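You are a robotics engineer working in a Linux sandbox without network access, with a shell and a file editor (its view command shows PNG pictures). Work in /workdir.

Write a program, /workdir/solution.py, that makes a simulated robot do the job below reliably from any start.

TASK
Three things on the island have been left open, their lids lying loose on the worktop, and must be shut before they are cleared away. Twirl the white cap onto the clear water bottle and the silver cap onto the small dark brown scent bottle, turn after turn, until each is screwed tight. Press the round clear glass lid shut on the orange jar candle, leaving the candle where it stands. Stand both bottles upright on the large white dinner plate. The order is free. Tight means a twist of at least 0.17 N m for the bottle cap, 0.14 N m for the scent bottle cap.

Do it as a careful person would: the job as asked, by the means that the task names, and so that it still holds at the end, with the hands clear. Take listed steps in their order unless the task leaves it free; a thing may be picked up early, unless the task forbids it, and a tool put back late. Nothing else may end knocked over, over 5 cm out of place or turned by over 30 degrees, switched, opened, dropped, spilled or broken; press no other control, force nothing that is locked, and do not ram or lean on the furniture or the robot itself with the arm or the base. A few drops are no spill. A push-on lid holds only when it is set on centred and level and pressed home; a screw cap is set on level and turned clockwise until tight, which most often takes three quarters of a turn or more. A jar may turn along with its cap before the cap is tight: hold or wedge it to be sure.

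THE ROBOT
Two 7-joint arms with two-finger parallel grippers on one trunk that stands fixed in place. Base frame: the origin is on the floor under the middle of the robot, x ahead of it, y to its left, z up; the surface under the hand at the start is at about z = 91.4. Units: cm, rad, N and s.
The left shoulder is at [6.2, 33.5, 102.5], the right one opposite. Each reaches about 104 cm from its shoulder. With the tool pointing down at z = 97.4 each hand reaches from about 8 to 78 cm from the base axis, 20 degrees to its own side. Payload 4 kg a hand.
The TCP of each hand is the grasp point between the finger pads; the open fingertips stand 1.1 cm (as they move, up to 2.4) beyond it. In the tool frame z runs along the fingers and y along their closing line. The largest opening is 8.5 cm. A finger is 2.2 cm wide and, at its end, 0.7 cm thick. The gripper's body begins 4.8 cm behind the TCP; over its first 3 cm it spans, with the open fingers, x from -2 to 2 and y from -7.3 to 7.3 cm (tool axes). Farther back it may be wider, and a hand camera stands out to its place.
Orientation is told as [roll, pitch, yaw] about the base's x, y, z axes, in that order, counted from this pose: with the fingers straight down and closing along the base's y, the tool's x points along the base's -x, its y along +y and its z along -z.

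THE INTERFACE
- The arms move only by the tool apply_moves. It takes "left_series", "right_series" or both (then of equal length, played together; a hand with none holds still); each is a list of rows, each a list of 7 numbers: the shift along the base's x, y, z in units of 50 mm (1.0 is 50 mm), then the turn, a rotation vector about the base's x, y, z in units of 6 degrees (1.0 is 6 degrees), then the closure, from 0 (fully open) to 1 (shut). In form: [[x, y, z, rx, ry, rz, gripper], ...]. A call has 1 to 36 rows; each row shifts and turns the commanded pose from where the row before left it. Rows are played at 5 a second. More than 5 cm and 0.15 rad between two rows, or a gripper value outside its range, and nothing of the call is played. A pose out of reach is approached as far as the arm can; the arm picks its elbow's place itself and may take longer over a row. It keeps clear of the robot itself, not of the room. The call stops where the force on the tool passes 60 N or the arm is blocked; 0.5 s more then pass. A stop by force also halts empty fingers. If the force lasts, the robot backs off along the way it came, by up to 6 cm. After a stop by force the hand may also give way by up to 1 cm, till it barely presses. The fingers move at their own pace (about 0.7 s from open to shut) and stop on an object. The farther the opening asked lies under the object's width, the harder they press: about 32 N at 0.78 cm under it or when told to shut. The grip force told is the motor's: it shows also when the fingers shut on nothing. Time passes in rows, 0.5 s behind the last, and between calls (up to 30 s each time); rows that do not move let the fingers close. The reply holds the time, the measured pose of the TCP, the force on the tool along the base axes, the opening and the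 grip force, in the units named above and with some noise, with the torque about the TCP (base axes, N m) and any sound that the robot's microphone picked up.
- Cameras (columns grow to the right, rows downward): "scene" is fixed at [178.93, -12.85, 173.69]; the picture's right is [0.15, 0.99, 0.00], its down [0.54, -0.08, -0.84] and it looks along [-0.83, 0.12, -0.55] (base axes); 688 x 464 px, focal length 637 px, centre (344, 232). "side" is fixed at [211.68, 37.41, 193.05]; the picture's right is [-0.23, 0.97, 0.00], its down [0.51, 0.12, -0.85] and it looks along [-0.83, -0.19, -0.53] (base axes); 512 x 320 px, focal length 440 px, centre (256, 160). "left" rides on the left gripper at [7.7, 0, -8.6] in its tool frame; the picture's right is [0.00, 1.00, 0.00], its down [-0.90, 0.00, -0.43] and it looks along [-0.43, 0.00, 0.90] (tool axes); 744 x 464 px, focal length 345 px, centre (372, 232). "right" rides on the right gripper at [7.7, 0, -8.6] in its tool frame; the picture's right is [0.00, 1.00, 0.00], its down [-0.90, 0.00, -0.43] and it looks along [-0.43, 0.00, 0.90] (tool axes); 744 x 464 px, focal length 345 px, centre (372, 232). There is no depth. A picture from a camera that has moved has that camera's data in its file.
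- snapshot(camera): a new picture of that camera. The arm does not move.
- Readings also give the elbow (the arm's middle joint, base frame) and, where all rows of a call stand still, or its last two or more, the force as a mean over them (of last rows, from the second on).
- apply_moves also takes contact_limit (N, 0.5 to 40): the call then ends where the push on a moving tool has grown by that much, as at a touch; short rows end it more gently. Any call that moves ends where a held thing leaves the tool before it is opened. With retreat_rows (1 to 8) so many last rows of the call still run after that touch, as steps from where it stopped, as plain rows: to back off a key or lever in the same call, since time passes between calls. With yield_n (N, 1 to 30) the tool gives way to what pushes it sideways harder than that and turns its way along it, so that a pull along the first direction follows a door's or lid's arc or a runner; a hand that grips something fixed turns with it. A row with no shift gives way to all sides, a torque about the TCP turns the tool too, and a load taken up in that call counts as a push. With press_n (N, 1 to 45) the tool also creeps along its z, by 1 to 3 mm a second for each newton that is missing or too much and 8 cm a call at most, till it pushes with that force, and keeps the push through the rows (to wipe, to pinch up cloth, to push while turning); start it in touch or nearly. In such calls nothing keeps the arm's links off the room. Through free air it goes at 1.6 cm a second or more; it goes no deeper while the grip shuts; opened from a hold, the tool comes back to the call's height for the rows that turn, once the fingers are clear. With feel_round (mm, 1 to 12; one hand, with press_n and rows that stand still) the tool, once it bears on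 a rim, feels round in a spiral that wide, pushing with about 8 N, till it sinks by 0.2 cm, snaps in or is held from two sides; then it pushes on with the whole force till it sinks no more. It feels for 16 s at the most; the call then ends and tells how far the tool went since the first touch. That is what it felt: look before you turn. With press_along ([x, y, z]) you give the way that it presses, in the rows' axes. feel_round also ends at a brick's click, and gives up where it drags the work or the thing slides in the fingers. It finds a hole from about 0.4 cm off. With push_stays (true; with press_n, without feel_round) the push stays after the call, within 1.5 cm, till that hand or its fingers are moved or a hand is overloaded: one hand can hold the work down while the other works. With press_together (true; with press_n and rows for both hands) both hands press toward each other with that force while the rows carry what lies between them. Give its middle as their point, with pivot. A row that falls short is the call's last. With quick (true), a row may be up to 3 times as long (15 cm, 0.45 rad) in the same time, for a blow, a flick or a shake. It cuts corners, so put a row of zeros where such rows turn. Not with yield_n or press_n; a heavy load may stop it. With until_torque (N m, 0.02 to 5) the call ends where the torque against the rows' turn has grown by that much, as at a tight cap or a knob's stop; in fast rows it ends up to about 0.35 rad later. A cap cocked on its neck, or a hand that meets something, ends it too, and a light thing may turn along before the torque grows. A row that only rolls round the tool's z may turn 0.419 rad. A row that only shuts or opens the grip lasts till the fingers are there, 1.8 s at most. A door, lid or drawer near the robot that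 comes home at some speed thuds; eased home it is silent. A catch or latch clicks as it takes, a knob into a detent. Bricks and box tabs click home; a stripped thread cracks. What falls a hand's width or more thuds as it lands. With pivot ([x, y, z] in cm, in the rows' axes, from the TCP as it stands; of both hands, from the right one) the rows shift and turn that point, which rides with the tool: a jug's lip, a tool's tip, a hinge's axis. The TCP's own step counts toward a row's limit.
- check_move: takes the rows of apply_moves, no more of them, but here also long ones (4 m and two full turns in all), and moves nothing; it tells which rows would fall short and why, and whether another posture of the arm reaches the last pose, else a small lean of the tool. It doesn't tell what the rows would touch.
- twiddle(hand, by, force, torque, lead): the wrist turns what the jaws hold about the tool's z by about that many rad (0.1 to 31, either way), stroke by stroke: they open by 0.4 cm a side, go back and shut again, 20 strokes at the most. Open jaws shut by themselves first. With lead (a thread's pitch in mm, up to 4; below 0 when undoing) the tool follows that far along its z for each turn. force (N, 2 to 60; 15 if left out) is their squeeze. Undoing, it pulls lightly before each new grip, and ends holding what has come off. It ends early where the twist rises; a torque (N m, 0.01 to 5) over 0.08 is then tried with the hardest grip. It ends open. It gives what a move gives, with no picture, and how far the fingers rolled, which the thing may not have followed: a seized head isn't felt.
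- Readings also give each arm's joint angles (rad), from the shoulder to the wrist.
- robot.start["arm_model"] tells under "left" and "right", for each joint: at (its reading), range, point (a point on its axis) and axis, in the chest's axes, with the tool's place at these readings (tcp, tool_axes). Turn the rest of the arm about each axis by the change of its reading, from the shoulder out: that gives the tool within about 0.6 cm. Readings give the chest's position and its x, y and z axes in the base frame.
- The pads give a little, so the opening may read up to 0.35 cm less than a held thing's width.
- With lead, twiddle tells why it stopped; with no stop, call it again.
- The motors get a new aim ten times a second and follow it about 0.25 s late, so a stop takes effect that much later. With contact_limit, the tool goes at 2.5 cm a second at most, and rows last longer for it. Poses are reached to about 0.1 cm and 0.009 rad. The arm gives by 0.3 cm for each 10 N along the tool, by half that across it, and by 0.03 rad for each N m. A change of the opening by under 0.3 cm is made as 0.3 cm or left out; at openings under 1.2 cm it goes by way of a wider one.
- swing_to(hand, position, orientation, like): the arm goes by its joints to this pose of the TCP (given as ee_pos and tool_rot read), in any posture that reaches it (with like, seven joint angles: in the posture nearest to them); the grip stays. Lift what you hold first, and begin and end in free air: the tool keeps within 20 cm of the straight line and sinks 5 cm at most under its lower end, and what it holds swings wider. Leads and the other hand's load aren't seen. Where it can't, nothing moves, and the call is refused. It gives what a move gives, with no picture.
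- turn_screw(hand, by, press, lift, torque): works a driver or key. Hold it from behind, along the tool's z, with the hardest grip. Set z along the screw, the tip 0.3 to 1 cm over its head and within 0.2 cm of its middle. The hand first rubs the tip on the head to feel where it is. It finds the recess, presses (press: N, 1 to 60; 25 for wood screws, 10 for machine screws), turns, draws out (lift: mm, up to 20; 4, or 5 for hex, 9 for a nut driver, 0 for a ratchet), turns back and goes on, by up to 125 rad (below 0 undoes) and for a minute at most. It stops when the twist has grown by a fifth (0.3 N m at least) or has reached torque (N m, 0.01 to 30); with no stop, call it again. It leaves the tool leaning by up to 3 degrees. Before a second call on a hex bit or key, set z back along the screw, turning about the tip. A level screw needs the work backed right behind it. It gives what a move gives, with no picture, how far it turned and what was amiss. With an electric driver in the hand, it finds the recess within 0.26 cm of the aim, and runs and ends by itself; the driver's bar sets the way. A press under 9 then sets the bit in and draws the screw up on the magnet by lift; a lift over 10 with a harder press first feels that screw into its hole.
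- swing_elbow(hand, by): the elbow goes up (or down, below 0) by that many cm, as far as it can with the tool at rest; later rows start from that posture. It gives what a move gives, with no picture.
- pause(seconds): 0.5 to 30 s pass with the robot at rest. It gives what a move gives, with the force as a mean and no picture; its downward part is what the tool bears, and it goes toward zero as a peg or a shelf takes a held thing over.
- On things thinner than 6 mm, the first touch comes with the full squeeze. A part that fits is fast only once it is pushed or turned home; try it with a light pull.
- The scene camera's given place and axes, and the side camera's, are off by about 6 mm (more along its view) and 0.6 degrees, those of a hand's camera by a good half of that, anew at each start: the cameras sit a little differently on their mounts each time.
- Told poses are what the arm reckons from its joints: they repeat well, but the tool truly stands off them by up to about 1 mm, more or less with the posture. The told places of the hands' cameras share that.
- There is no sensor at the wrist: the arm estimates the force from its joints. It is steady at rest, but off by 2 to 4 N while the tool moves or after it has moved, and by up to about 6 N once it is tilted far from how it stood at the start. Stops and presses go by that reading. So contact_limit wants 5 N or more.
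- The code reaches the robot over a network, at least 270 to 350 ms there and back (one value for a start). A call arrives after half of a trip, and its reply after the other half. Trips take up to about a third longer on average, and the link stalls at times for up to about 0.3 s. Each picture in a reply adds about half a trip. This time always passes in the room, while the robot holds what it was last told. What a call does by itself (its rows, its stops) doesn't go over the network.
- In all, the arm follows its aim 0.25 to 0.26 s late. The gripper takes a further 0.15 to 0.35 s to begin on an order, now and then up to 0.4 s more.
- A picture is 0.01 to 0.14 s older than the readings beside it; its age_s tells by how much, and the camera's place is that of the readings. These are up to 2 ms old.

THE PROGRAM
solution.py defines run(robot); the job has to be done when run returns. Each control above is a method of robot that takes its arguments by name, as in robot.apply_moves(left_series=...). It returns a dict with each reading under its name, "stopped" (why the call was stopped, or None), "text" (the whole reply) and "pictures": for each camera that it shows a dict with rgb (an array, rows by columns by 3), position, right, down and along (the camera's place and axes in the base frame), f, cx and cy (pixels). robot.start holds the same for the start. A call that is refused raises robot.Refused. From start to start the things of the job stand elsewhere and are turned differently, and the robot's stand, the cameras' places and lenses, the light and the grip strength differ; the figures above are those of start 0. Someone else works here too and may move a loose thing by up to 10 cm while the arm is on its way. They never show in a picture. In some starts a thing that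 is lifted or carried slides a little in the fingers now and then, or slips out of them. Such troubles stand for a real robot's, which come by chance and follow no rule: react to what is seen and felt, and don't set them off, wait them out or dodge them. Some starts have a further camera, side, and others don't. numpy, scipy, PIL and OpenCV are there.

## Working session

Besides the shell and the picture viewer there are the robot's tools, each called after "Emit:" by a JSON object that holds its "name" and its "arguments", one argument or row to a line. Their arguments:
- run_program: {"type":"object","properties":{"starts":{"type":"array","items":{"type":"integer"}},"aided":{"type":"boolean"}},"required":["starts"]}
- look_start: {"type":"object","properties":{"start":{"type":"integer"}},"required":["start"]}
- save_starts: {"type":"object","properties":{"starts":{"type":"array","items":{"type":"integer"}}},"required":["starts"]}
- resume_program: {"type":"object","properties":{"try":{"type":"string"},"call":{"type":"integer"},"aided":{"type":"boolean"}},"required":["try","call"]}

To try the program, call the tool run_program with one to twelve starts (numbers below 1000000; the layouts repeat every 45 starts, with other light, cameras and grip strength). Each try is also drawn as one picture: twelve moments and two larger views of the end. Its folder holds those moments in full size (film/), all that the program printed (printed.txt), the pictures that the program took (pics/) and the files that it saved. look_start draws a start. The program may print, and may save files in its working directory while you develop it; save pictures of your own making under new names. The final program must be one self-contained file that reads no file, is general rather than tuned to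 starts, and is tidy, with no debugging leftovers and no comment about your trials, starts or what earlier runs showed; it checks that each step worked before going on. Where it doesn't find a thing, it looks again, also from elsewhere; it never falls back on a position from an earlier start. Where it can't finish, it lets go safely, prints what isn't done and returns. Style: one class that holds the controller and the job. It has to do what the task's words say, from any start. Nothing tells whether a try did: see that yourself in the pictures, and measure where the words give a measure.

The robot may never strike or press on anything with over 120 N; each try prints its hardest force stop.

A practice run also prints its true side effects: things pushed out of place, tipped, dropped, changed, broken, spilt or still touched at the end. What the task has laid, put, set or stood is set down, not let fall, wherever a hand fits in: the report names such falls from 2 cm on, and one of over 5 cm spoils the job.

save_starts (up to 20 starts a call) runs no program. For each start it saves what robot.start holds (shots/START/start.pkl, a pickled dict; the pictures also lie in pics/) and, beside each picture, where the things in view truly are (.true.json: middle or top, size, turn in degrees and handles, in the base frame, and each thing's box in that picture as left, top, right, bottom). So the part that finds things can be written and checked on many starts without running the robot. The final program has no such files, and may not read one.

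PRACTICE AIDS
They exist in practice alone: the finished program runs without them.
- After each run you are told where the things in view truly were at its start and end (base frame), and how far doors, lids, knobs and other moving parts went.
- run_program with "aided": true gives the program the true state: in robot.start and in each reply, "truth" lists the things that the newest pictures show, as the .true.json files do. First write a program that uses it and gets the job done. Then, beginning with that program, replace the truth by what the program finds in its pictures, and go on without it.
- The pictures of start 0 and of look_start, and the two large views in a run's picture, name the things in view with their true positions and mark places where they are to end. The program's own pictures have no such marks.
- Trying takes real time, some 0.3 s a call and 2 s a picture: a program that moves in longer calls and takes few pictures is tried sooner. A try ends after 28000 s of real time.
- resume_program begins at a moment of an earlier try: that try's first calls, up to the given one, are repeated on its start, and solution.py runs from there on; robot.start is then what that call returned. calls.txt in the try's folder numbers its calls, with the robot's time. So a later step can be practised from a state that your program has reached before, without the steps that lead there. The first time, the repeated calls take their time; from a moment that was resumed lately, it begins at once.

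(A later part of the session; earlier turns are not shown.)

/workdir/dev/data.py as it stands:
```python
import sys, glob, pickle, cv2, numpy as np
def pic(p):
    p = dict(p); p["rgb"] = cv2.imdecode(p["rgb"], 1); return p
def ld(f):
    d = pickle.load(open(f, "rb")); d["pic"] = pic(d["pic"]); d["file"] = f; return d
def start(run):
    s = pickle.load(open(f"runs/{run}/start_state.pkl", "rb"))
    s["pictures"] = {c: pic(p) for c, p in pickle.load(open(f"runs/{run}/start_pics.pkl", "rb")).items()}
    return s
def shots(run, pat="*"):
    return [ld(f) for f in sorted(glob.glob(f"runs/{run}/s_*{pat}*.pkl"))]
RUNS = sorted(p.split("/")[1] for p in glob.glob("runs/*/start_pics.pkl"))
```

```bash
cd /workdir; cat src/c_see.py
```

```text
    # ---------------------------------------------------------------- seeing

    def shot(self, camera, picture=None):
        picture = picture or self.robot.snapshot(camera=camera)["pictures"][camera]
        if camera in OTHER:
            return Shot(camera, picture, self.pose(camera), self.opening(camera))
        return Shot(camera, picture, None, None)

    def view(self, shot):
        """The shot's camera and edges, without what its own fingers cover."""
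        view = view_of(shot.picture, self.mount.get(shot.camera, np.zeros(6)))
        clear = np.ones(shot.picture["rgb"].shape[:2], np.float32)
        if shot.tool:
            half, tip = shot.opening / 2, fingertip(shot.opening)
            pad = [(1.2, half - 0.1, tip + 0.1), (1.2, half + 0.9, tip + 0.1), (1.2, half - 0.1, tip - 4),
                   (1.3, half + 1.6, tip - 3)]
            links = [(1.5, half + 0.1, tip - 3.8), (1.5, half + 2.3, tip - 3.6), (2, half + 4.6, tip - 6),
                     (2, 7.3, -7.5), (2, 0.4, -7)]
            for part, side in itertools.product((pad, links), (-1, 1)):
                corners = np.array([(flip * x, side * y, z) for x, y, z in part for flip in (-1, 1)])
                pixels = project(view, shot.tool.p + corners @ shot.tool.R.T)
                cv2.fillConvexPoly(clear, cv2.convexHull(pixels.astype(np.int32)), 0)
        return view._replace(edges=edge_maps(shot.picture["rgb"], clear))

    def look(self, camera):
        return self.view(self.shot(camera))

    def calibrate_hand(self, hand, shots):
        """Set the hand's camera right, so that its pictures agree about the worktop's speckles."""
        pictures = [shot.picture for shot in shots if shot.camera == hand]
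        pairs = [(a, b, *speckle_pairs(a, b)) for a, b in itertools.combinations(pictures, 2)]
        self.mount[hand] = fit_mount(lambda mount: np.concatenate(
            [(on_worktop(view_of(a, mount), in_a) - on_worktop(view_of(b, mount), in_b))[:, :2].ravel() / 0.08
             for a, b, in_a, in_b in pairs]), 0.3, 0.006)

    def calibrate_scene(self, shot):
        """Set the scene camera right, so that it shows the things where the hands' cameras found them."""
        view = self.view(shot)
        middles, pixels = [], []
        for name in (PLATE, CANDLE, LID, *BOTTLES):
            rough = self.best_match(name, [view], self.place[name], [self.yaw], lattice(6.0, 0.4), 0.2)
            middles.append(self.place[name] + SIZE[name].height / 2 * UP)
            pixels.append(project(view, self.refine(name, [view], rough).foot + SIZE[name].height / 2 * UP))
        self.mount[shot.camera] = fit_mount(
            lambda mount: (project(view_of(shot.picture, mount), np.array(middles)) - pixels).ravel(), 0.8, 0.01)

    def solids(self, name, foot, yaw):
        """The corners of the solids that the thing looks like, with its cap once that is on."""
        circle = section = np.array([level(angle) for angle in np.arange(40) * np.pi / 20])
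        if name == SCENT:
            section = (np.sign(circle) * np.abs(circle) ** (2 / SCENT_SQUARENESS) * [1, SCENT_ASPECT, 0]) @ spin(-yaw * UP)
        parts = [(section, rings, 0.0) for rings in SOLIDS[name]]
        if name in BOTTLES and name in self.shut:
            parts[-1] = circle, SOLIDS[BOTTLES[name].cap][0], SIZE[name].height - BOTTLES[name].seat - 0.25
        return [np.vstack([foot + radius * shape + (base + z) * UP for z, radius in rings])
                for shape, rings, base in parts]

    def has_room(self, name, feet, others):
        """Which of these places the thing can have, beside the others; a bottle may be on the plate."""
        free = np.ones(len(feet), bool)
        for other, foot in others.items():
            stacked = {name, other} == {LID, CANDLE} or (PLATE in (name, other) and {name, other} & set(BOTTLES))
            if other != name and not stacked:
                free &= np.hypot(*(feet - foot)[:, :2].T) > 0.75 * (SIZE[name].radius + SIZE[other].radius)
        return free

    def best_match(self, name, views, foot, yaws, shifts, grain, others=None, known=False):
        """The best of these shifts and yaws; what the views leave open about a known thing stays as it was."""
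        matches = []
        for yaw in yaws if name == SCENT else [self.yaw]:
            scores = agreement(views, self.solids(name, foot, yaw), shifts, grain) / CLARITY[name]
            scores *= self.has_room(name, foot + shifts, others or {})
            if known:
                change = np.hypot(np.linalg.norm(foot + shifts - self.place[name], axis=1), KY * (yaw - self.yaw))
                scores -= KP * np.tanh(change / KS) ** 2
            matches.append(Match(scores.max(), foot + shifts[scores.argmax()], yaw))
        return max(matches, key=lambda match: match.score)

    def refine(self, name, views, match, known=False):
        for step, turn in ((0.2, 0.09), (0.05, 0.03)):
            yaws = match.yaw + turn * np.arange(-2, 3)
            match = self.best_match(name, views, match.foot, yaws, lattice(4 * step, step), step / 2, known=known)
        return match

    def search(self, name, views, middle, reach, others):
        """The best matches for a thing that stands on the worktop or in the plate, within reach of middle."""
        step = 0.8 if name == SCENT else 0.5
        rough = [self.best_match(name, views, np.array([*middle[:2], WORKTOP]) + cell, np.arange(10) * np.pi / 10,
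                                 lattice(4.0, step), 0.47 * step, others) for cell in lattice(reach - 4.0, 8.0)]
        matches = []
        for match in sorted(rough, key=lambda match: -match.score)[:6]:
            if name in BOTTLES and PLATE in others and apart(match.foot, others[PLATE]) < 8:
                match.foot[2] += PLATE_FLOOR
            matches.append(self.refine(name, views, match))
        return sorted(matches, key=lambda match: -match.score)

    def find_all(self, views):
        """The best match for each thing that lies or stands by itself."""
        found, middle = {}, np.array([64.0, 0.0])

        def search(name):
            return self.search(name, views, middle, 52.0, {other: match.foot for other, match in found.items()})

        for name in (PLATE, CANDLE, SCENT, WATER):
            found[name] = search(name)[0]
        if CANDLE not in self.shut:
            mouth = found[CANDLE].foot + (SIZE[CANDLE].height - PLUG_HEIGHT) * UP
            on_jar = self.refine(LID, views, self.best_match(LID, views, mouth, [0.0], lattice(3.0, 0.4), 0.2))
            lying = [match for match in search(LID) if apart(match.foot, mouth) > 8]
            found[LID] = max([on_jar, *lying], key=lambda match: match.score)
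        caps = [bottle.cap for name, bottle in BOTTLES.items() if name not in self.shut]
        choices = [choice for choice in itertools.product(*map(search, caps))
                   if all(apart(a.foot, b.foot) > 2.5 for a, b in itertools.combinations(choice, 2))]
        found.update(zip(caps, max(choices, key=lambda choice: sum(match.score for match in choice), default=())))
        return found, [name for name in (*found, *caps) if name not in found or found[name].score < 0.6]

    def survey(self):
        """Find all things afresh, from more places if the first ones do not show them."""
        first = not self.mount
        shots = [self.shot(hand, self.robot.start["pictures"][hand]) for hand in OTHER if self.state is self.robot.start]
        for lookouts in LOOKOUTS:
            for hand in OTHER:
                side = np.sign(self.arms[hand]["shoulder"][1])
                if self.mount or hand == RIGHT:
                    self.park(OTHER[hand])
                for x, y, z, heading, pitch in lookouts:
                    R = frame(side * np.radians(heading), np.radians(pitch))
                    self.fly(hand, Pose(np.array([x, side * y, z], float), R))
                    self.set_jaws(hand, FULL_OPENING)
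                    shots.append(self.shot(hand))
            for hand in OTHER if first else ():
                self.calibrate_hand(hand, shots)
            found, missing = self.find_all([self.view(shot) for shot in shots])
            if not missing:
                break
        else:
            raise Setback(f"the {missing[0]} is nowhere to be seen")
        self.place, self.yaw = {name: match.foot for name, match in found.items()}, found[SCENT].yaw
        if self.area is None:
            hands = [self.robot.start[f"{hand}_ee_pos"] for hand in OTHER]
            self.area = Delaunay([point[:2] for point in (*self.place.values(), *hands)])
            self.calibrate_scene(self.shot("scene", self.robot.start["pictures"]["scene"]))

    def recheck(self, name, views):
        """The thing's best match near its known place; a clearly better one farther off means that it was moved."""
        known = self.place[name]
        here = self.refine(name, views, self.best_match(name, views, known, [self.yaw], lattice(0.8, 0.4), 0.2))
        if here.score < 0.85:
            there = self.search(name, views, known, 12.0, self.place)[0]
            turned = abs(wrap(there.yaw - here.yaw, np.pi)) > 0.3
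            if there.score > max(0.75, 1.3 * here.score) and (apart(there.foot, known) > 1.5 or turned):
                self.place[name] = there.foot
                raise Setback(f"the {name} has been moved")
        return here

    def watch(self, hand):
        """Make sure that the plate and the tall things have kept their places."""
        views = [self.look(hand), self.look("scene")]
        for name in (WATER, SCENT, CANDLE, PLATE):
            if name not in [load.name for load in self.held.values() if load]:
                self.recheck(name, views)

    def confirm(self, hand, name):
        """The place of a thing that the hand's camera must now see where it is thought to be."""
        match = self.recheck(name, [self.look(hand)])
        if match.score < 0.5:
            raise Setback(f"the {name} is not where it was")
        self.place[name] = match.foot
        if name == SCENT:
            self.yaw = match.yaw
        return match.foot

    def inspect(self, hand, name):
        """Go to where the hand's camera has a good view of a thing, and confirm its place."""
        top = self.place[name] + SIZE[name].height * UP
        for pitch in np.radians((55, 40, 25, 10)):
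            R = frame(self.bearing(hand, top), pitch)
            pose = Pose(top - R @ [-3.0, 0, 14.0], R)
            pose = shifted(pose, max(FLIGHT_Z - 3 - pose.p[2], 0) * UP)
            if self.posture(hand, pose) is not None:
                self.fly(hand, pose)
                self.set_jaws(hand, FULL_OPENING)
                return self.confirm(hand, name)
        raise Setback(f"the {hand} hand gets no view of the {name}")
```

```bash
cd /workdir; cat src/d_plan.py
```

```text
    # ---------------------------------------------------------------- planning

    @contextmanager
    def supposing(self, name, foot, yaw=None, wary=False):
        """Plan for a while as if the thing stood there; wary plans keep wider margins."""
        before = self.place[name], self.yaw, self.wary
        self.place[name], self.yaw, self.wary = foot, self.yaw if yaw is None else yaw, wary
        try:
            yield
        finally:
            self.place[name], self.yaw, self.wary = before

    def on_plate(self, name):
        return name in self.place and apart(self.place[name], self.place[PLATE]) < SLOT_RADIUS + 1.5

    def free_spots(self, name, room):
        """Free places on the stretch of worktop that the things span, the nearest to this thing first."""
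        low, high = self.area.min_bound, self.area.max_bound
        grid = np.mgrid[low[0]:high[0]:4.0, low[1]:high[1]:4.0].reshape(2, -1).T
        grid = np.vstack([self.place[name][:2], grid])
        grid = grid[self.area.find_simplex(grid) >= 0]
        columns = self.columns((name,))
        gaps = np.linalg.norm(grid[:, None] - columns[:, :2], axis=2) - columns[:, 2]
        grid = grid[gaps.min(axis=1) > SIZE[name].radius + room]
        grid = grid[np.argsort(np.linalg.norm(grid - self.place[name][:2], axis=1))]
        return [np.array([x, y, WORKTOP]) for x, y in grid]

    def load_balls(self, name, pose):
        """Balls, in the tool's frame, round a thing that the hand grips at pose; a bottle may slide down."""
        (radius, height), foot = SIZE[name], self.place[name]
        lowest = 0.5 - SLIDE_ALLOWANCE * (name in BOTTLES)
        balls = [(*(foot + (radius - 0.5) * level(a) + z * UP), 0.5)
                 for a in np.arange(12) * np.pi / 6 for z in {lowest, 0.5}]
        balls = np.array(balls + [(*(foot + z * UP), radius) for z in np.arange(radius, height - 1, 3.0)])
        balls[:, :3] = (balls[:, :3] - pose.p) @ pose.R
        return balls

    def plan_carry(self, name, grip, goal, lift, beside=None):
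        """Legs that lift a gripped thing so high over the worktop and bring it over or up to goal."""
        hand, start = grip.hand, grip.way[-1]
        load = [self.load_balls(name, start)]
        lifted = shifted(start, max(WORKTOP + lift - self.place[name][2], 0) * UP)
        over = Pose(np.array([*goal.p[:2], max(lifted.p[2], goal.p[2])]), goal.R)
        balls = np.vstack([self.hand_balls(grip.width), *load])
        room = min(0.8, self.gap(self.carried(balls, [lifted]), (name,)) - 0.1)
        if room < 0 or self.gap(self.carried(balls, [over]), (name,)) < min(room, 0.5):
            return None
        angles = self.trace(hand, [start, lifted], grip.width, self.place, 0.0, grip.angles, beside=beside)
        if angles is None or self.posture(hand, over) is None:
            return None
        across = level(heading_of(over.p - lifted.p) + np.pi / 2)
        turn = turn_between(start.R, goal.R)
        for swerve, share in itertools.product((0, -8, 8, -16, 16, -24, 24), (0.5, 0.0, 1.0)):
            via = Pose((lifted.p + over.p) / 2 + swerve * across, spin(turn * share) @ start.R)
            if swerve and self.area.find_simplex(via.p[:2]) < 0:
                continue
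            way = [lifted, via, over]
            if self.trace(hand, way, grip.width, (name,), min(room, 0.5), angles, load, beside) is not None:
                return way
        return None

    def grip_pose(self, name, foot, R):
        """The pose that grips a thing; on a cap the fingertips are just above its lower edge."""
        if name in BOTTLES:
            return Pose(foot + (BOTTLES[name].top if R[2, 2] < -0.7 else BOTTLES[name].side)[0] * UP, R)
        lean = np.hypot(R[0, 2], R[1, 2])
        return Pose(foot + (0.2 + 1.1 * lean) * UP - fingertip(2 * SIZE[name].radius) * R[:, 2], R)

    @staticmethod
    def gape(name, width):
        """The opening with which the fingers come to a thing and leave it."""
        return min(width + (3.0 if name in BOTTLES else 1.8), FULL_OPENING)

    def plan_approach(self, hand, name, pose, width, room, beside=None):
        """Legs from flying height to a gripping pose, which also serve to leave it, and the joints there."""
        if name not in BOTTLES or pose.R[2, 2] < -0.7:
            steps = [-(7.0 if name == SCENT else 3.5) * pose.R[:, 2]]
        else:
            steps = [-back * level(heading_of(pose.R[:, 2])) + 1.5 * UP for back in (8.0, 4.0)]
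        without = (name, PLATE) if apart(pose.p, self.place[PLATE]) < 8 else (name,)
        for step in steps if self.posture(hand, pose) is not None else ():
            ready = shifted(pose, step)
            if self.gap(self.carried(self.hand_balls(self.gape(name, width)), [ready, pose]), without) >= room:
                way = [self.aloft(hand, ready), ready, pose]
                angles = self.trace(hand, way, self.gape(name, width), without, room, beside=beside)
                if angles is not None:
                    return way, angles
        return None

    def plan_grips(self, hand, name, pitch, beside=None):
        """Ways to take a bottle or a cap with the fingers at this pitch, the best first."""
        foot = self.place[name]
        bearing = self.bearing(hand, foot)
        if name in BOTTLES:
            width = (BOTTLES[name].side if pitch == SIDEWAYS else BOTTLES[name].top)[1]
        else:
            width = 2 * SIZE[name].radius
        options = [(bearing + turn, width) for turn in (fan(120, 12) if pitch == SIDEWAYS else fan(160, 20))]
        if name == SCENT:
            options = [(self.yaw, width), (self.yaw + np.pi, width)]
            options += [(self.yaw + side * np.pi / 2, SCENT_LENGTH) for side in (-1, 1) if pitch == SIDEWAYS]
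            options.sort(key=lambda option: abs(wrap(option[0] - bearing)) + 0.3 * option[1])
        for room in (2.0, 0.8):
            for heading, width in list(options):
                pose = self.grip_pose(name, foot, frame(heading, pitch))
                found = self.plan_approach(hand, name, pose, width, room, beside)
                if found:
                    options.remove((heading, width))
                    yield Grip(hand, *found, heading, width)

    def plan_move(self, name, targets, grips=None, lifts=LIFTS, beside=None):
        """A grip, and the lowest legs that carry the thing to above one of the targets (foot, yaw or None)."""
        if grips is None:
            pitches = (SIDEWAYS, DOWNWARD) if name in BOTTLES else (DOWNWARD, np.radians(72), np.radians(55))
            grips = [grip for pitch, hand in itertools.product(pitches, OTHER)
                     for grip in itertools.islice(self.plan_grips(hand, name, pitch), 2)]
        goals = []
        for (foot, yaw), grip in itertools.product(targets, grips):
            start = grip.way[-1]
            radial = wrap(self.bearing(grip.hand, foot) - grip.heading)
            for aside in fan(90, 18) if yaw is None else wrap(yaw - self.yaw - radial, np.pi) + fan(180, 180):
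                turn = spin((radial + aside) * UP)
                goal = Pose(foot + turn @ (start.p - self.place[name]), turn @ start.R)
                angles = self.posture(grip.hand, goal)
                if angles is not None:
                    strain = abs(aside) + np.linalg.norm(goal.p - start.p) / 20 + max(0.9 - angles[3], 0)
                    goals.append((strain + 0.5 * (start.R[2, 2] < -0.7) + 0.3 * (grip.width == SCENT_LENGTH), grip, goal))
        goals.sort(key=lambda option: option[0])
        goals = list(itertools.islice(
            ((grip, goal) for _, grip, goal in goals if self.plan_approach(grip.hand, name, goal, grip.width, 0.6)), 12))
        for lift, (grip, goal) in itertools.product(lifts, goals):
            way = self.plan_carry(name, grip, goal, lift, beside)
            if way:
                return grip, way, goal
        return None

    def stations(self, name, suits):
        """Free places (foot, yaw or None) for a bottle at which suits() holds with something to spare."""
        for foot in self.free_spots(name, 4.5):
            yaws = [self.bearing(hand, foot) + turn for turn in fan(35, 35) for hand in OTHER]
            for yaw in yaws if name == SCENT else [None]:
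                with self.supposing(name, foot, yaw, wary=True):
                    good = suits()
                if good:
                    yield foot, yaw

    def plan_shift(self, name, suits):
        """A move of a bottle to a nearby station, and a low one if there is any."""
        stations, targets = self.stations(name, suits), []
        while len(targets) < 40 and (more := list(itertools.islice(stations, 5))):
            targets += more
            plan = self.plan_move(name, more, lifts=LIFTS[:2])
            if plan:
                return plan
        return self.plan_move(name, targets)

    def twirl_pose(self, hand, name, neck):
        """The pose in which the held cap just meets the neck."""
        return self.grip_pose(BOTTLES[name].cap, neck, frame(self.bearing(hand, neck), DOWNWARD))

    def plan_capping(self, name):
        """A side grip on the bottle, where it stands, beside which the other hand can fetch and twirl the cap."""
        cap = BOTTLES[name].cap
        sweep = np.array([(*(radius * level(a) + z * UP), size) for a in np.arange(12) * np.pi / 6
                          for radius, z, size in ((7.2, -9.6, 2.6), (3.5, -3.0, 2.0))])
        for capper in self.nearest_first(cap):
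            on = self.twirl_pose(capper, name, self.place[name] + SIZE[name].height * UP)
            way = [shifted(on, 6 * UP), shifted(on, -1.5 * UP)]
            if self.trace(capper, way, 4.0, (name,), 1.5, load=[sweep]) is None:
                continue
            for hold in itertools.islice(self.plan_grips(OTHER[capper], name, SIDEWAYS), 2):
                arm = self.body(hold.hand, hold.angles, hold.width)
                if self.trace(capper, way, 4.0, (name,), 1.5, beside=arm[:10]) is not None:
                    if self.plan_fetch(capper, name, arm):
                        return hold
        return None

    def plan_fetch(self, hand, name, arm):
        """A grip on the bottle's cap, and legs that carry it to where the hand's camera sees the neck."""
        cap = BOTTLES[name].cap
        on = self.twirl_pose(hand, name, self.place[name] + SIZE[name].height * UP)
        watch = shifted(on, 3.0 * UP - 3.0 * on.R[:, 0])
        for grip in itertools.islice(self.plan_grips(hand, cap, DOWNWARD, arm), 2):
            for lift in LIFTS:
                way = self.plan_carry(cap, grip, watch, lift, arm)
                if way:
                    return grip, [*way, watch]
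        return None

    def plan_plating(self, name, grips=None):
        """A move onto the plate: the first bottle goes to its far side, the second across from it."""
        centre = self.place[PLATE] + PLATE_FLOOR * UP
        there = [self.place[other] for other in BOTTLES if other != name and self.on_plate(other)]
        if there:
            sides = heading_of(centre - there[0]) + fan(12, 12)
            feet = [there[0] + 2 * SLOT_RADIUS * level(side) for side in sides]
        else:
            feet = [centre + SLOT_RADIUS * level(self.bearing(LEFT, centre) + side) for side in fan(15, 15)]
        return self.plan_move(name, [(np.array([*foot[:2], centre[2]]), None) for foot in feet], grips)

    @staticmethod
    def finger_pose(tip, heading, pitch, roll, opening):
        """The pose, with one finger above the other, that has the inner edge of the lower one's end at tip."""
        R = frame(heading, pitch, roll)
        return Pose(tip - R @ [0, np.sign(roll) * opening / 2, fingertip(opening)], R)

    def scoop_legs(self, foot, heading, roll):
        """Down before the lid, in under its rim, up with the rim until it lies flat on the finger."""
        stages = ((8.0, 4.0, 33), (6.5, 0.75, 33), (3.7, 0.75, 33), (2.7, 2.2, 18))
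        return [self.finger_pose(foot - before * level(heading) + height * UP, heading, np.radians(pitch), roll,
                                 SCOOP_OPENING) for before, height, pitch in stages]

    def lid_pose(self, foot, heading, roll):
        """The pose that holds the lid level with its underside at foot."""
        tip = foot - (PLUG_RADIUS + 0.33) * level(heading) + PLUG_HEIGHT * UP
        return self.finger_pose(tip, heading, 0.0, roll, RIM_THICKNESS)

    def plan_lid(self, hand):
        """The scoop's heading and roll, and legs that carry the lid from there to above the jar."""
        foot, mouth = self.place[LID], self.place[CANDLE] + SIZE[CANDLE].height * UP
        for room, turn, roll in itertools.product((2.0, 0.7), fan(105, 15), (np.pi / 2, -np.pi / 2)):
            heading = self.bearing(hand, foot) + turn
            scoop = self.scoop_legs(foot, heading, roll)
            raised = foot + 1.5 * level(heading) + LIFTS[1] * UP
            way = [self.aloft(hand, scoop[0]), *scoop, self.lid_pose(raised, heading, roll)]
            if self.gap(np.array([[*(foot + 2.5 * level(heading) + UP), SIZE[LID].radius]]), (LID,)) < 0.5:
                continue
            angles = self.trace(hand, way, SCOOP_OPENING, (LID,), room)
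            for final in self.bearing(hand, mouth) + fan(105, 15) if angles is not None else ():
                on, over = (self.lid_pose(mouth + z * UP, final, roll) for z in (-0.4, 2.5))
                out = shifted(on, -3.0 * level(final))
                if self.trace(hand, [over, on, out, shifted(out, 6 * UP)], 1.7, (LID, CANDLE), room) is None:
                    continue
                with self.supposing(LID, raised):
                    for lift in (LIFTS[1], 13.8, LIFTS[-1]):
                        carry = self.plan_carry(LID, Grip(hand, way, angles, heading, RIM_THICKNESS), over, lift)
                        if carry:
                            return heading, roll, [way[-1], *carry, over]
        return None

    def plan_press(self, hand):
        """Legs that bring the shut fingers' lower edge onto the middle of the lid on the jar."""
        top = self.place[LID] + SIZE[LID].height * UP
        for pitch, turn in itertools.product(np.radians((80, 65, 50, 40, 30, 22, 15)), fan(90, 15)):
            R = frame(self.bearing(hand, top) + turn, pitch)
            touch = Pose(top - R @ [-1.1, 0, fingertip(0.0)], R)
            ready = shifted(touch, 6 * UP)
            angles = self.posture(hand, ready)
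            if angles is not None and angles[3] > 0.5:
                way = [self.aloft(hand, ready), ready, touch]
                if self.trace(hand, way, 0.0, (LID, CANDLE), 1.5) is not None:
                    return way
        return None
```

```bash
cd /workdir; cat src/e_job.py src/aid.py
```

```text
    # ---------------------------------------------------------------- taking and setting down

    def is_empty(self, hand):
        """Whether the fingers have got to the opening asked of them, with nothing in their way."""
        return self.opening(hand) < (1 - self.closure[hand]) * FULL_OPENING + 0.3

    def check_hold(self, hand):
        """Follow the held thing's place, and make sure that the fingers still have it."""
        name, width, offset = self.held[hand]
        now = self.pose(hand)
        self.place[name] = now.p + now.R @ offset
        if self.is_empty(hand) or abs(self.opening(hand) - width) > 0.25 + 0.07 * width:
            raise Setback(f"the {hand} hand does not hold the {name} as it should")

    def shut_on(self, hand, name, width):
        """Shut the jaws on a thing; that draws it onto their middle plane."""
        self.set_jaws(hand, width - 1.0)
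        now = self.pose(hand)
        self.held[hand] = Load(name, width, (self.place[name] - now.p) @ now.R * [1, 0, 1])
        self.check_hold(hand)

    def take(self, name, grip):
        """Come to a thing, looking on the way, and shut the jaws on it."""
        hand, (above, ready, planned) = grip.hand, grip.way
        self.fly(hand, above)
        self.set_jaws(hand, self.gape(name, grip.width))
        self.watch(hand)
        self.go(hand, ready)
        foot = self.confirm(hand, name)
        turn = wrap(self.yaw - grip.heading, np.pi / 2) if name == SCENT else 0.0
        pose = self.grip_pose(name, foot, spin(turn * UP) @ planned.R)
        self.go(hand, shifted(pose, ready.p - planned.p), shifted(pose, 0.1 * UP), pace=1.5)
        self.settle(hand, pose, 0.12)
        self.shut_on(hand, name, grip.width)

    def present_grip(self, hand):
        now = self.pose(hand)
        return Grip(hand, [now], self.angles(hand), heading_of(np.cross(UP, now.R[:, 1])), self.held[hand].width)

    def carry(self, hand, way, pace=2.2):
        before = self.pose(hand)
        try:
            self.go(hand, *way, pace=pace)
        finally:
            if self.held[hand].name == SCENT:
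                self.yaw += turn_between(before.R, self.pose(hand).R)[2]
        self.check_hold(hand)

    def touch_down(self, hand, height):
        """Lower the held thing until it stands, with the hand at about this height unless the thing has slid."""
        for _ in range(4):
            before = self.pose(hand).p[2]
            if not self.lower(hand, before - height + 1.5, 0.35):
                raise Setback(f"the {self.held[hand].name} found nothing to stand on")
            if self.pose(hand).p[2] < height + 0.4 or self.pose(hand).p[2] > before - 0.4:
                break

    def deliver(self, hand, way, goal):
        """Carry the held thing along these legs, set it down under their end, and leave it."""
        name, _, offset = self.held[hand]
        way = legs([self.pose(hand), *way], 2.0, 0.1)
        reach = SIZE[PLATE].radius + SIZE[name].radius + 1.5
        near = [apart(pose.p, self.place[PLATE]) < reach and pose.p[2] > way[-1].p[2] - 1 for pose in way]
        stop = near.index(True) if apart(goal.p, self.place[PLATE]) < 8 else 0
        for part in filter(None, (way[:stop], way[stop:])):
            self.carry(hand, part)
            self.watch(hand)
        self.touch_down(hand, goal.p[2])
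        self.place[name] = goal.p + goal.R @ offset
        self.let_go(hand)
        self.confirm(hand, name)
        self.rise(hand)

    def let_go(self, hand):
        """Open the fingers round a thing that stands by itself, and draw them back from it."""
        name, width, _ = self.held[hand]
        self.set_jaws(hand, self.gape(name, max(width, self.opening(hand))))
        self.held[hand] = None
        now = self.pose(hand)
        found = self.plan_approach(hand, name, now, width, 0.0)
        self.go(hand, found[0][1] if found else shifted(now, -4 * now.R[:, 2]), pace=1.2)

    def move(self, name, grip, way, goal):
        self.park(OTHER[grip.hand])
        self.take(name, grip)
        self.deliver(grip.hand, way, goal)

    # ---------------------------------------------------------------- the bottles

    def set_cap_on(self, hand, name):
        """Bring the held cap down over the neck of the held bottle; tell whether it has gone on."""
        seat, now = BOTTLES[name].seat, self.pose(hand)
        self.check_hold(OTHER[hand])
        foot = self.refine(name, [self.look(hand)], Match(0.0, self.place[name], self.yaw)).foot
        on = Pose(np.array([*foot[:2], WORKTOP + SIZE[name].height]) - now.R @ self.held[hand].offset, now.R)
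        self.carry(hand, [shifted(on, 1.5 * UP), shifted(on, 0.5 * UP)], 1.0)
        self.settle(hand, shifted(on, 0.5 * UP), 0.08)
        self.lower(hand, 0.5 + seat + 0.5)
        if on.p[2] - self.pose(hand).p[2] < seat - 0.3:
            self.stand_still(hand, 3, press_n=8, feel_round=4)
        return abs(on.p[2] - self.pose(hand).p[2] - seat) < 0.3

    def twirl(self, hand, name):
        """Turn the cap until it is tight; one that binds early or never is taken off again."""
        bottle, rolled = BOTTLES[name], 0.0
        for _ in range(2):
            reply = self.call("twiddle", hand=hand, by=12.0, torque=bottle.tight + TWIST_MARGIN, lead=THREAD_LEAD_MM)
            rolled += abs(reply["fingers rolled"])
            tight = "torque asked" in (reply["stopped"] or "")
            if tight:
                break
        if tight and rolled > LEAST_TWIRL:
            self.closure[hand] = 1 - self.opening(hand) / FULL_OPENING
            return True
        self.call("twiddle", hand=hand, by=-8.0, lead=-THREAD_LEAD_MM)
        self.set_jaws(hand, self.held[hand].width - 1.0)
        return False

    def cap_bottle(self, name, hold):
        """Hold the bottle where it stands, cap it with the other hand, and take it on to the plate if possible."""
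        holder, capper, cap = hold.hand, OTHER[hold.hand], BOTTLES[name].cap
        self.park(capper)
        self.take(name, hold)
        plan = self.plan_fetch(capper, name, self.body(holder, self.angles(holder), hold.width))
        if not plan:
            raise Setback(f"the {capper} hand cannot bring the {cap}")
        grip, way = plan
        self.take(cap, grip)
        self.carry(capper, way)
        for _ in range(4):
            if self.set_cap_on(capper, name) and self.twirl(capper, name):
                break
            self.carry(capper, [shifted(self.pose(capper), 2.5 * UP), way[-1]], 1.0)
        else:
            raise Setback(f"the {cap} does not screw on")
        self.held[capper] = None
        self.shut.add(name)
        del self.place[cap]
        self.go(capper, shifted(self.pose(capper), 4 * UP), pace=1.5)
        self.park(capper)
        self.check_hold(holder)
        plan = self.plan_plating(name, [self.present_grip(holder)])
        if plan:
            self.deliver(holder, *plan[1:])
        else:
            self.let_go(holder)
            self.rise(holder)

    def shut_a_bottle(self, names):
        """Cap one of these bottles, or first make that possible by moving the bottle or its cap."""
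        for name in names:
            hold = self.plan_capping(name)
            if hold:
                return self.cap_bottle(name, hold)
            plan = self.plan_shift(name, lambda: self.plan_capping(name))
            if plan:
                return self.move(name, *plan)
        for name in names:
            cap = BOTTLES[name].cap
            plan = self.plan_move(cap, [(foot, None) for foot in self.free_spots(cap, 10.0)[1:7]])
            if plan:
                return self.move(cap, *plan)
        raise Setback(f"the hands find no way to cap the {names[0]}")

    def plate_bottle(self, name):
        """Take a shut bottle to the plate, or to a place from which it can be taken there."""
        plan = self.plan_plating(name) or self.plan_shift(name, lambda: self.plan_plating(name))
        if not plan:
            raise Setback(f"no hand can bring the {name} to the plate")
        self.move(name, *plan)

    # ---------------------------------------------------------------- the candle

    def first_able(self, name, planner, task):
        """The hand nearest to a thing for which the planner finds a plan, and that plan."""
        for hand in self.nearest_first(name):
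            plan = planner(hand)
            if plan:
                self.park(OTHER[hand])
                return hand, plan
        raise Setback(f"no hand can {task}")

    def scoop_lid(self, hand, heading, roll):
        """Slide one finger under the lid's rim and pinch the rim; tell the legs that did it."""
        ready = self.scoop_legs(self.inspect(hand, LID), heading, roll)[0]
        self.fly(hand, self.aloft(hand, ready))
        self.set_jaws(hand, SCOOP_OPENING)
        self.watch(hand)
        self.go(hand, ready)
        _, before, under, tipped = scoop = self.scoop_legs(self.confirm(hand, LID), heading, roll)
        self.go(hand, shifted(before, 0.2 * UP), pace=1.0)
        self.settle(hand, before, 0.1)
        self.go(hand, under, tipped, pace=0.4)
        self.set_jaws(hand, 0.0)
        level_grip = self.lid_pose(np.zeros(3), heading, roll)
        self.held[hand] = Load(LID, RIM_THICKNESS, -level_grip.p @ level_grip.R)
        return scoop

    def lay_lid_back(self, hand, way, scoop):
        """Undo the carrying and the scooping."""
        if not self.is_empty(hand):
            passed = 1 + int(np.argmin([np.linalg.norm(pose.p - self.pose(hand).p) for pose in way]))
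            self.play(hand, way[:passed][::-1], 1.2)
            self.set_jaws(hand, SCOOP_OPENING)
            self.play(hand, scoop[-2::-1], 0.4)
        self.held[hand] = None

    def set_lid_on(self):
        """Lay the lid loosely in the jar's mouth."""
        hand, (heading, roll, way) = self.first_able(LID, self.plan_lid, "bring the lid to the candle")
        self.inspect(hand, CANDLE)
        scoop = self.scoop_lid(hand, heading, roll)
        try:
            self.check_hold(hand)
            self.carry(hand, way[:1], 0.7)
            self.carry(hand, way[1:])
            self.watch(hand)
            mouth = self.confirm(hand, CANDLE) + SIZE[CANDLE].height * UP
            R = way[-1].R
            self.settle(hand, Pose(mouth + 0.7 * UP - R @ self.held[hand].offset, R), 0.08)
        except Setback:
            self.lay_lid_back(hand, legs([scoop[-1], scoop[-1], *way], 2.0, 0.1), scoop)
            raise
        self.lower(hand, 1.8)
        self.held[hand], self.snapped = None, False
        self.place[LID] = mouth - PLUG_HEIGHT * UP
        self.closure[hand] = 1 - 1.7 / FULL_OPENING
        eased = shifted(self.pose(hand), 0.3 * UP)
        self.go(hand, eased)
        self.go(hand, shifted(eased, -3.0 * R[:, 2]), pace=0.3)
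        self.go(hand, shifted(eased, 6 * UP - 3.0 * R[:, 2]))

    def press_lid(self):
        """Press on the lid's middle until it snaps home; a lid that lies askew is first slid to the jar's middle."""
        hand, (above, ready, touch) = self.first_able(CANDLE, self.plan_press, "reach the lid on the candle")
        planned = self.place[LID]
        self.fly(hand, above)
        self.set_jaws(hand, FULL_OPENING)
        self.watch(hand)
        self.go(hand, ready)
        touch = shifted(touch, self.confirm(hand, LID) - planned)
        self.set_jaws(hand, 0.0)
        self.go(hand, shifted(touch, 2.0 * UP), pace=1.5)
        self.touch_down(hand, touch.p[2])
        askew = (self.place[CANDLE] - self.place[LID]) * [1, 1, 0]
        if not self.snapped and np.linalg.norm(askew) > 0.6:
            self.play(hand, [shifted(self.pose(hand), askew)], 0.15, press_n=5, press_along=[0, 0, -1])
        for force in (14, 20, 26):
            self.stand_still(hand, 6, press_n=force, press_along=[0, 0, -1])
            if self.snapped:
                self.shut.add(CANDLE)
                del self.place[LID]
                break
        self.go(hand, ready, pace=1.5)
        if CANDLE not in self.shut:
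            raise Setback("the lid did not snap home")

    # ---------------------------------------------------------------- the job

    def put_down(self, hand):
        """Stand the held thing on the nearest free place, or else on what is under it."""
        name, _, offset = self.held[hand]
        now, other = self.pose(hand), OTHER[hand]
        self.place[name] = now.p + now.R @ offset
        height = self.place[name][2] - WORKTOP
        if height > 0.4 and not self.is_empty(hand):
            spots = [(foot, None) for foot in self.free_spots(name, 2.0)[:12]]
            beside = self.body(other, self.angles(other), self.opening(other))
            plan = self.plan_move(name, spots, [self.present_grip(hand)], beside=beside)
            if plan:
                self.play(hand, plan[1], 2.2)
            self.touch_down(hand, now.p[2] - height)
        self.let_go(hand)

    def clear_hands(self):
        """Set down what the hands hold, and raise them; the upper hand goes first."""
        for hand in sorted(OTHER, key=lambda hand: -self.pose(hand).p[2]):
            if self.held[hand]:
                self.put_down(hand)
            elif self.pose(hand).p[2] < FLIGHT_Z - 8:
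                self.play(hand, [shifted(self.pose(hand), -3 * self.pose(hand).R[:, 2])], 1.5)
            self.rise(hand)

    def left_to_do(self):
        return ([f"the {name} is not shut" for name in (WATER, SCENT, CANDLE) if name not in self.shut]
                + [f"the {name} is not on the plate" for name in BOTTLES if not self.on_plate(name)])

    def next_step(self):
        """Do one step of what is left."""
        waiting = [name for name in BOTTLES if name in self.shut and not self.on_plate(name)]
        opened = [name for name in BOTTLES if name not in self.shut]
        if waiting:
            self.plate_bottle(waiting[0])
        elif opened:
            self.shut_a_bottle(opened)
        elif self.place[LID][2] < WORKTOP + 5:
            self.set_lid_on()
        else:
            self.press_lid()

    def run(self):
        """Look, work, and look again, until a look shows the job done or the setbacks are too many."""
        for _ in range(8):
            try:
                self.clear_hands()
                self.survey()
                if not self.left_to_do():
                    return print("The job is done.")
                for _ in range(12):
                    if self.left_to_do():
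                        self.next_step()
            except Setback as setback:
                print(f"Setback: {setback}.")
        for _ in range(2):
            with suppress(Setback):
                self.clear_hands()
        return print("Not done: " + ("; ".join(self.left_to_do()) or "the last look, to check the work") + ".")
import pickle, time, traceback
TRUE = {"water bottle": WATER, "room scent bottle": SCENT, "jar candle": CANDLE, "dinner plate": PLATE,
        "bottle cap": WHITE_CAP, "scent bottle cap": SILVER_CAP, "candle lid": LID}


class Logged(Job):
    count = 0
    truth = {}

    def call(self, control, **arguments):
        t = time.time()
        try:
            r = super().call(control, **arguments)
        except Setback as e:
            print("   REFUSED", control, e); raise
        hand = arguments.get("hand") or next(k for k in arguments if "series" in k).split("_")[0]
        extra = [x for x in r["text"].split("\n") if not x.startswith(("left_", "right_", "chest", "clock", "left joints", "right joints"))]
        opts = {k: v for k, v in arguments.items() if "series" not in k and k not in ("hand", "position", "orientation", "like")}
        self.count += 1
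        who = [f.name for f in traceback.extract_stack()[:-1] if f.name not in ("call", "play", "go", "run", "next_step", "<module>", "stand_still")][-2:]
        print("  #%d t=%.0f %s %s %s p=%s w=%.2f gf=%.0f F=%s q=%s %s (%.0fs)" % (
            self.count, r["clock"], "/".join(who), hand[0], opts or "", r[hand + "_ee_pos"], r[hand + "_opening"], r[hand + "_finger_force"],
            r[hand + "_ft_force"], np.round(r[hand + "_joint angles"], 1).tolist(),
            "; ".join(extra).replace("; the commanded pose now lies on the row's line, as far along as the tool got", "").replace("the force on the tool changed by as much as was asked", "touch"), time.time() - t))
        return r

    def shot(self, camera, picture=None):
        if picture is not None:
            return super().shot(camera, picture)
        r = self.robot.snapshot(camera=camera)
        self.count += 1
        pic = r["pictures"][camera]
        tag = [f.name for f in traceback.extract_stack()[:-1] if f.name not in ("look", "<listcomp>")][-1]
        truth = {TRUE[t["name"]]: t for t in r.get("truth") or [] if t["name"] in TRUE}
        self.truth = {**self.truth, **truth}
        state = {k: v for k, v in self.state.items() if k not in ("pictures", "truth", "arm_model", "text")}
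        small = dict(pic, rgb=cv2.imencode(".png", pic["rgb"])[1])
        pickle.dump({"pic": small, "truth": truth, "state": state, "camera": camera, "tag": tag, "held": {h: l and tuple(l) for h, l in self.held.items()},
                     "place": dict(self.place), "yaw": self.yaw, "shut": set(self.shut), "mount": dict(self.mount)},
                    open("s_%03d_%s_%s.pkl" % (self.count, camera, tag), "wb"))
        for name, t in truth.items():
            if t["tilt"] > 6 and name != LID:
                print("   TILTED", name, t["centre"], t["tilt"])
            for hand, load in self.held.items():
                if load and load.name == name and name != LID and abs(self.pose(hand).p[2] + (self.pose(hand).R @ load.offset)[2] - t["foot_top_z"][0]) > 0.6:
                    print("   SLID", name, round(self.pose(hand).p[2] + (self.pose(hand).R @ load.offset)[2] - t["foot_top_z"][0], 2))
        return super().shot(camera, pic)

    def error(self, name, match):
        t = self.truth.get(name)
        text = "%s %s s=%.2f" % (name, match.foot.round(1).tolist(), match.score)
        if t:
            text += " err=%s" % (match.foot - [*t["centre"][:2], t["foot_top_z"][0]]).round(2).tolist()
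            if name == SCENT:
                text += " yaw err %.0f" % np.degrees(wrap(match.yaw - np.radians(t["yaw"]), np.pi))
        return text

    def find_all(self, views):
        t = time.process_time()
        found, missing = super().find_all(views)
        print("   mounts", {k: (v * [1, 1, 1, 57, 57, 57]).round(2).tolist() for k, v in self.mount.items()})
        for name, match in found.items():
            print("   found", self.error(name, match))
        print("   missing", missing, "%.0fs" % (time.process_time() - t))
        return found, missing

    def refine(self, name, views, match):
        match = super().refine(name, views, match)
        stack = [f.name for f in traceback.extract_stack()]
        if stack[-2] == "set_cap_on" or (stack[-2] == "recheck" and "confirm" in stack):
            print("   saw", self.error(name, match))
        return match


def run(robot):
    pickle.dump({c: dict(p, rgb=cv2.imencode(".png", p["rgb"])[1]) for c, p in robot.start["pictures"].items()}, open("start_pics.pkl", "wb"))
    pickle.dump({k: v for k, v in robot.start.items() if k != "pictures"}, open("start_state.pkl", "wb"))
    Logged(robot).run()
```

```bash
cd /workdir; cat dev/capz.py; cat dev/replay.py; grep -n "other arm\|Setback" runs/014_start8/printed.txt | cut -c1-330 | head -20; cat tools/mock.py tools/mockall.sh
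```

```text
import sys; sys.path.insert(0, "dev")
from replay import *
for run in RUNS:
    D = [d for d in shots(run) if d["camera"] in OTHER and d["held"][d["camera"]] and d["held"][d["camera"]][0] in (WHITE_CAP, SILVER_CAP) and d["tag"] in ("set_cap_on", "note water bottle", "note scent bottle")]
    if not D: continue
    if "mount" in D[0]:
        j = Job(Rb(start(run))); j.mount = D[0]["mount"]
    else: j = setup(run)[0]
    for d in D:
        h = d["camera"]; n, w, off = d["held"][h]
        if n not in d["truth"]: continue
        v = j.view(shot_of(j, d)); P = j.pose(h); true = (foot(d["truth"][n]) - P.p) @ P.R
        true[2] = ((np.array(d["truth"][n]["centre"]) - P.p) @ P.R)[2] + SIZE[n].height / 2
        off = off * [1, 0, 1]
        out = []
        for xs in ([0], np.arange(-.6, .61, .05)):
            sh = np.array([(x, y, z) for x in xs for y in (-.1, 0, .1) for z in np.arange(-1.6, 1.01, .04)])
            m = j.best_match(n, [v], P.p + P.R @ off, [0], sh @ P.R.T, 0.03)
            out.append("s=%.2f err %s" % (m.score, ((m.foot - P.p) @ P.R - true).round(2)))
        print(run, n, "drift", (true - off).round(2), *out)
# replays saved shots through the solution's vision
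import sys, time; sys.path.insert(0, "dev"); sys.path.insert(0, "/tmp")
from data import *
from sol import *
class Rb:
    class Refused(Exception): pass
    def __init__(s, st): s.start = st
def foot(t): return np.array([*t["centre"][:2], t["foot_top_z"][0]])
def shot_of(j, d):
    j.state = dict(j.robot.start, **d["state"]); return j.shot(d["camera"], d["pic"])
def setup(run, full=False):
    j = Job(Rb(start(run))); D = shots(run)
    sv = [d for d in D if d["tag"] == "survey" and d["camera"] in OTHER][:4]
    S = [j.shot(h, j.robot.start["pictures"][h]) for h in OTHER] + [shot_of(j, d) for d in sv]
    for h in OTHER: j.calibrate_hand(h, S)
    T = {}
    for d in sv: T.update(d["truth"])
    if full:
        t = time.time(); found, missing = j.find_all([j.view(s) for s in S])
        print(run, "missing", missing, "%.0fs" % (time.time() - t))
        for n, m in found.items(): print("   ", n, "%.2f" % m.score, (m.foot - foot(T[n])).round(2))
        j.place, j.yaw = {n: m.foot for n, m in found.items()}, found[SCENT].yaw
    else:
        j.place, j.yaw = {n: foot(t) for n, t in T.items()}, np.radians(T[SCENT]["yaw"])
    j.calibrate_scene(j.shot("scene", j.robot.start["pictures"]["scene"]))
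    return j, D, T
if __name__ == "__main__":
    for run in sys.argv[1:]:
        j, D, T = setup(run, True)
        print("  scene mount", (j.mount["scene"] * [1, 1, 1, 57, 57, 57]).round(2))
        v = j.view(j.shot("scene", j.robot.start["pictures"]["scene"]))
        for n in (WATER, SCENT, CANDLE, PLATE, LID):
            m = j.refine(n, [v], Match(0, foot(T[n]), j.yaw)); print("     scene", n, "%.2f" % m.score, (m.foot - foot(T[n])).round(2))
63:Setback: the left hand did not arrive: stopped in row 5 (left hand): the held thing left the tool; the commanded pose is now the measured one.
139:Setback: the white cap does not screw on.
141:  #151 t=390 touch_down/lower r {'contact_limit': 6.0} p=[47.4, -22.34, 110.7] w=3.08 gf=32 F=[-1.2, 1.8, 3.2] q=[-0.1, 0.3, -0.5, 1.3, 0.1, 1.5, -0.1] stopped in row 15 (right hand): touch (hand on the other arm) (12s)
142:  #152 t=391 touch_down/lower r {'contact_limit': 6.0} p=[47.38, -22.31, 110.58] w=3.08 gf=32 F=[-0.8, 0.6, 1.0] q=[-0.1, 0.3, -0.5, 1.3, 0.1, 1.5, -0.1] stopped in row 3 (right hand): touch (hand on the other arm) (6s)
148:  #158 t=402 clear_hands/rise l  p=[54.46, -28.03, 116.41] w=8.51 gf=0 F=[0.3, -1.2, -2.4] q=[1.1, 0.5, 0.3, 1.6, 0.2, -0.4, -0.3] stops so far: 1; stopped in row 6 (left hand): the arm was blocked (hand on the other arm); the commanded pose is now the measured one (19s)
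195:Setback: the white cap is nowhere to be seen.
240:Setback: the white cap is nowhere to be seen.
285:Setback: the white cap is nowhere to be seen.
330:Setback: the white cap is nowhere to be seen.
375:Setback: the white cap is nowhere to be seen.
420:Setback: the white cap is nowhere to be seen.
import sys,pickle,json,glob,time,io,contextlib
src=''.join(open('src/'+f).read() for f in sys.argv[1].split(','))
exec(src)
TRUE = {"water bottle": WATER, "room scent bottle": SCENT, "jar candle": CANDLE, "dinner plate": PLATE,
        "bottle cap": WHITE_CAP, "scent bottle cap": SILVER_CAP, "candle lid": LID}
class Rb:
    class Refused(Exception): pass
    def __init__(s,st): s.start=st
def layout(s):
    T={}
    for f in glob.glob(f'shots/{s}/pics/*.true.json'):
        for t in json.load(open(f))['things']: T[TRUE[t['name']]]=t
    P={k:np.array([*t['centre'][:2],WORKTOP]) for k,t in T.items()}
    if WHITE_CAP not in P: P[WHITE_CAP]=P[SILVER_CAP]-[0,40,0]
    lids=json.load(open('tools/lids.json')) if glob.glob('tools/lids.json') else {}
    y=float(np.clip(round(P[WHITE_CAP][1]/5)*5,-40,-20)); P[LID]=np.array([*lids.get(str(s%45),(70 if all(apart((70,y),q)>SIZE[k].radius+6.5 for k,q in P.items()) else 80,y)),WORKTOP],float)
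    return P,np.radians(T[SCENT]['yaw'])
class Mock(Job):
    def setq(s,h,q):
        p=s.forward(h,q)[0]
        s.state[h+'_joint angles']=q; s.state[h+'_ee_pos']=p.p
        s.state[h+'_tool_rot']=Rotation.from_matrix(p.R@TOOL_DOWN@spin([1e-6,1e-6,0])).as_euler('xyz')
    def call(s,control,**k):
        s.state=dict(s.state,stopped=None,text='heard: snap'); s.snapped=True
        if control=='swing_to':
            h=k['hand']; goal=Pose(np.array(k['position']),Rotation.from_euler('xyz',k['orientation']).as_matrix()@TOOL_DOWN)
            q=s.follow(h,np.array(k['like']),goal)[0]
            if q is None: q=np.array(k['like'])
            low=min(s.forward(h,x)[0].p[2] for x in np.linspace(s.angles(h),q,20))
            if low<FLIGHT_Z-5: s.log.append('dip%.0f'%low)
            s.setq(h,q); s.swings=getattr(s,'swings',0)+1
        elif control=='twiddle': s.state['stopped']='torque asked'; s.state['fingers rolled']=4.5
        else:
            h=LEFT if 'left_series' in k else RIGHT
            p=s.pose(h); q=s.angles(h); rows=k[h+'_series']
            if 'contact_limit' in k: rows=rows[:max(1,len(rows)-3 if len(rows)<14 else 10)]; s.state['stopped']='force'
            for r in rows:
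                p=Pose(p.p+np.array(r[:3])*5,spin(np.radians(np.array(r[3:6])*6))@p.R)
                s.real=True; q2=s.follow(h,q,p)[0]; s.real=False
                if q2 is None: s.log.append('LIMIT %s %s'%(h,q.round(1))); q2=s.posture(h,p); q2=q if q2 is None else q2
                q=q2
            s.setq(h,q); s.state[h+'_opening']=(1-r[6])*FULL_OPENING+0.6*(s.held[h] is not None); s.state[h+'_finger_force']=20
        return s.state
    real=False
    def within_range(s,h,q):
        if not s.real: return super().within_range(h,q)
        lo,hi=s.arms[h]['range'].T; return bool(np.all((q>lo+.02)&(q<hi-.02)) and q[3]>0.25)
    def check_hold(s,h):
        n,w,o=s.held[h]; now=s.pose(h); s.place[n]=now.p+now.R@o
    def look(s,c): return None
    def refine(s,n,v,m): return m
    def touch_down(s,h,z):
        s.play(h,[shifted(s.pose(h),(z-s.pose(h).p[2])*UP)],1.0)
    def survey(s):
        if s.area is not None: raise Stop
        s.area=Delaunay([p[:2] for p in s.place.values()]+[s.robot.start[h+'_ee_pos'][:2] for h in OTHER])
    def confirm(s,h,n): return s.place[n]
    def inspect(s,h,n): return s.place[n]
    def watch(s,h): pass
    def slide(s,h,n): return 0.0
    def note(s,*a): pass
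    def lower(s,h,by,pace=0.2):
        s.play(h,[shifted(s.pose(h),-(by-0.5-0.3*(pace>0.2))*UP)],1.0); return True
    def find_neck(s,h,n): return s.place[n]+SIZE[n].height*UP,np.array([0,0,2.57])
    def lid_in_hand(s,h): return s.held[h][2]
    def take(s,n,g):
        s.log.append('%s:%s(%.0f,w%.0f%s)'%(g.hand[0],n[:2],np.degrees(wrap(g.heading-s.bearing(g.hand,s.place[n]))),g.width,'' if g.way[-1].R[2,2]>-.7 else ',top') if n in BOTTLES else 'c'); super().take(n,g)
    def deliver(s,h,way,goal):
        s.log.append('>(%.0f,%.0f)h%.0f'%(*way[-1].p[:2],way[0].p[2]-s.pose(h).p[2])); super().deliver(h,way,goal)
    def set_lid_on(s): s.log.append('lid'); super().set_lid_on()
    def clear_hands(s): pass
    def next_step(s):
        try: super().next_step()
        except Setback as e: s.log.append('FAIL '+str(e)); raise Stop
class Stop(Exception): pass
import signal,traceback
def _to(*a): raise TimeoutError
signal.signal(signal.SIGALRM,_to)
rng=np.random.default_rng(int(sys.argv[5]) if len(sys.argv)>5 else 0)
for s in range(int(sys.argv[2]),int(sys.argv[3])):
    st=pickle.load(open(f'shots/{s}/start.pkl','rb'))
    j=Mock(Rb(st)); j.place,j.yaw=layout(s); j.log=[]
    if len(sys.argv)>4 and float(sys.argv[4])>0:
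        for _ in range(100):
            n=rng.choice(list(j.place)); p=j.place[n]+float(sys.argv[4])*level(rng.uniform(0,6.3))
            if n in (CANDLE,PLATE) and apart(p,(0,0))>apart(j.place[n],(0,0)): continue
            if p[0]>22 and all(apart(p,q)>SIZE[n].radius+SIZE[m].radius+1 for m,q in j.place.items() if m!=n): j.place[n]=p; j.log.append('[%s %s]'%(n,p[:2].round())); break
    t=time.time(); signal.alarm(90)
    try:
        with contextlib.redirect_stdout(io.StringIO()): j.run()
    except TimeoutError: j.log.append('TIMEOUT '+' '.join(f.name for f in traceback.extract_tb(sys.exc_info()[2]) if f.name.startswith(('plan','free','bring','plate'))))
    except Stop: pass
    if j.left_to_do(): j.log.append('NOTDONE')
    print(s,'%.1fs'%(time.time()-t),'sw%d'%getattr(j,'swings',0),' '.join(j.log)[:300],flush=True)
#!/bin/bash
F=a_head.py,a_sight.py,b_motion.py,c_see.py,d_plan.py,e_job.py
(timeout 560 python3 tools/mock.py $F 0 22 $1 $2 > /tmp/m1.txt 2>&1 &  timeout 560 python3 tools/mock.py $F 22 45 $1 $2 > /tmp/m2.txt 2>&1; wait); cat /tmp/m1.txt /tmp/m2.txt
```

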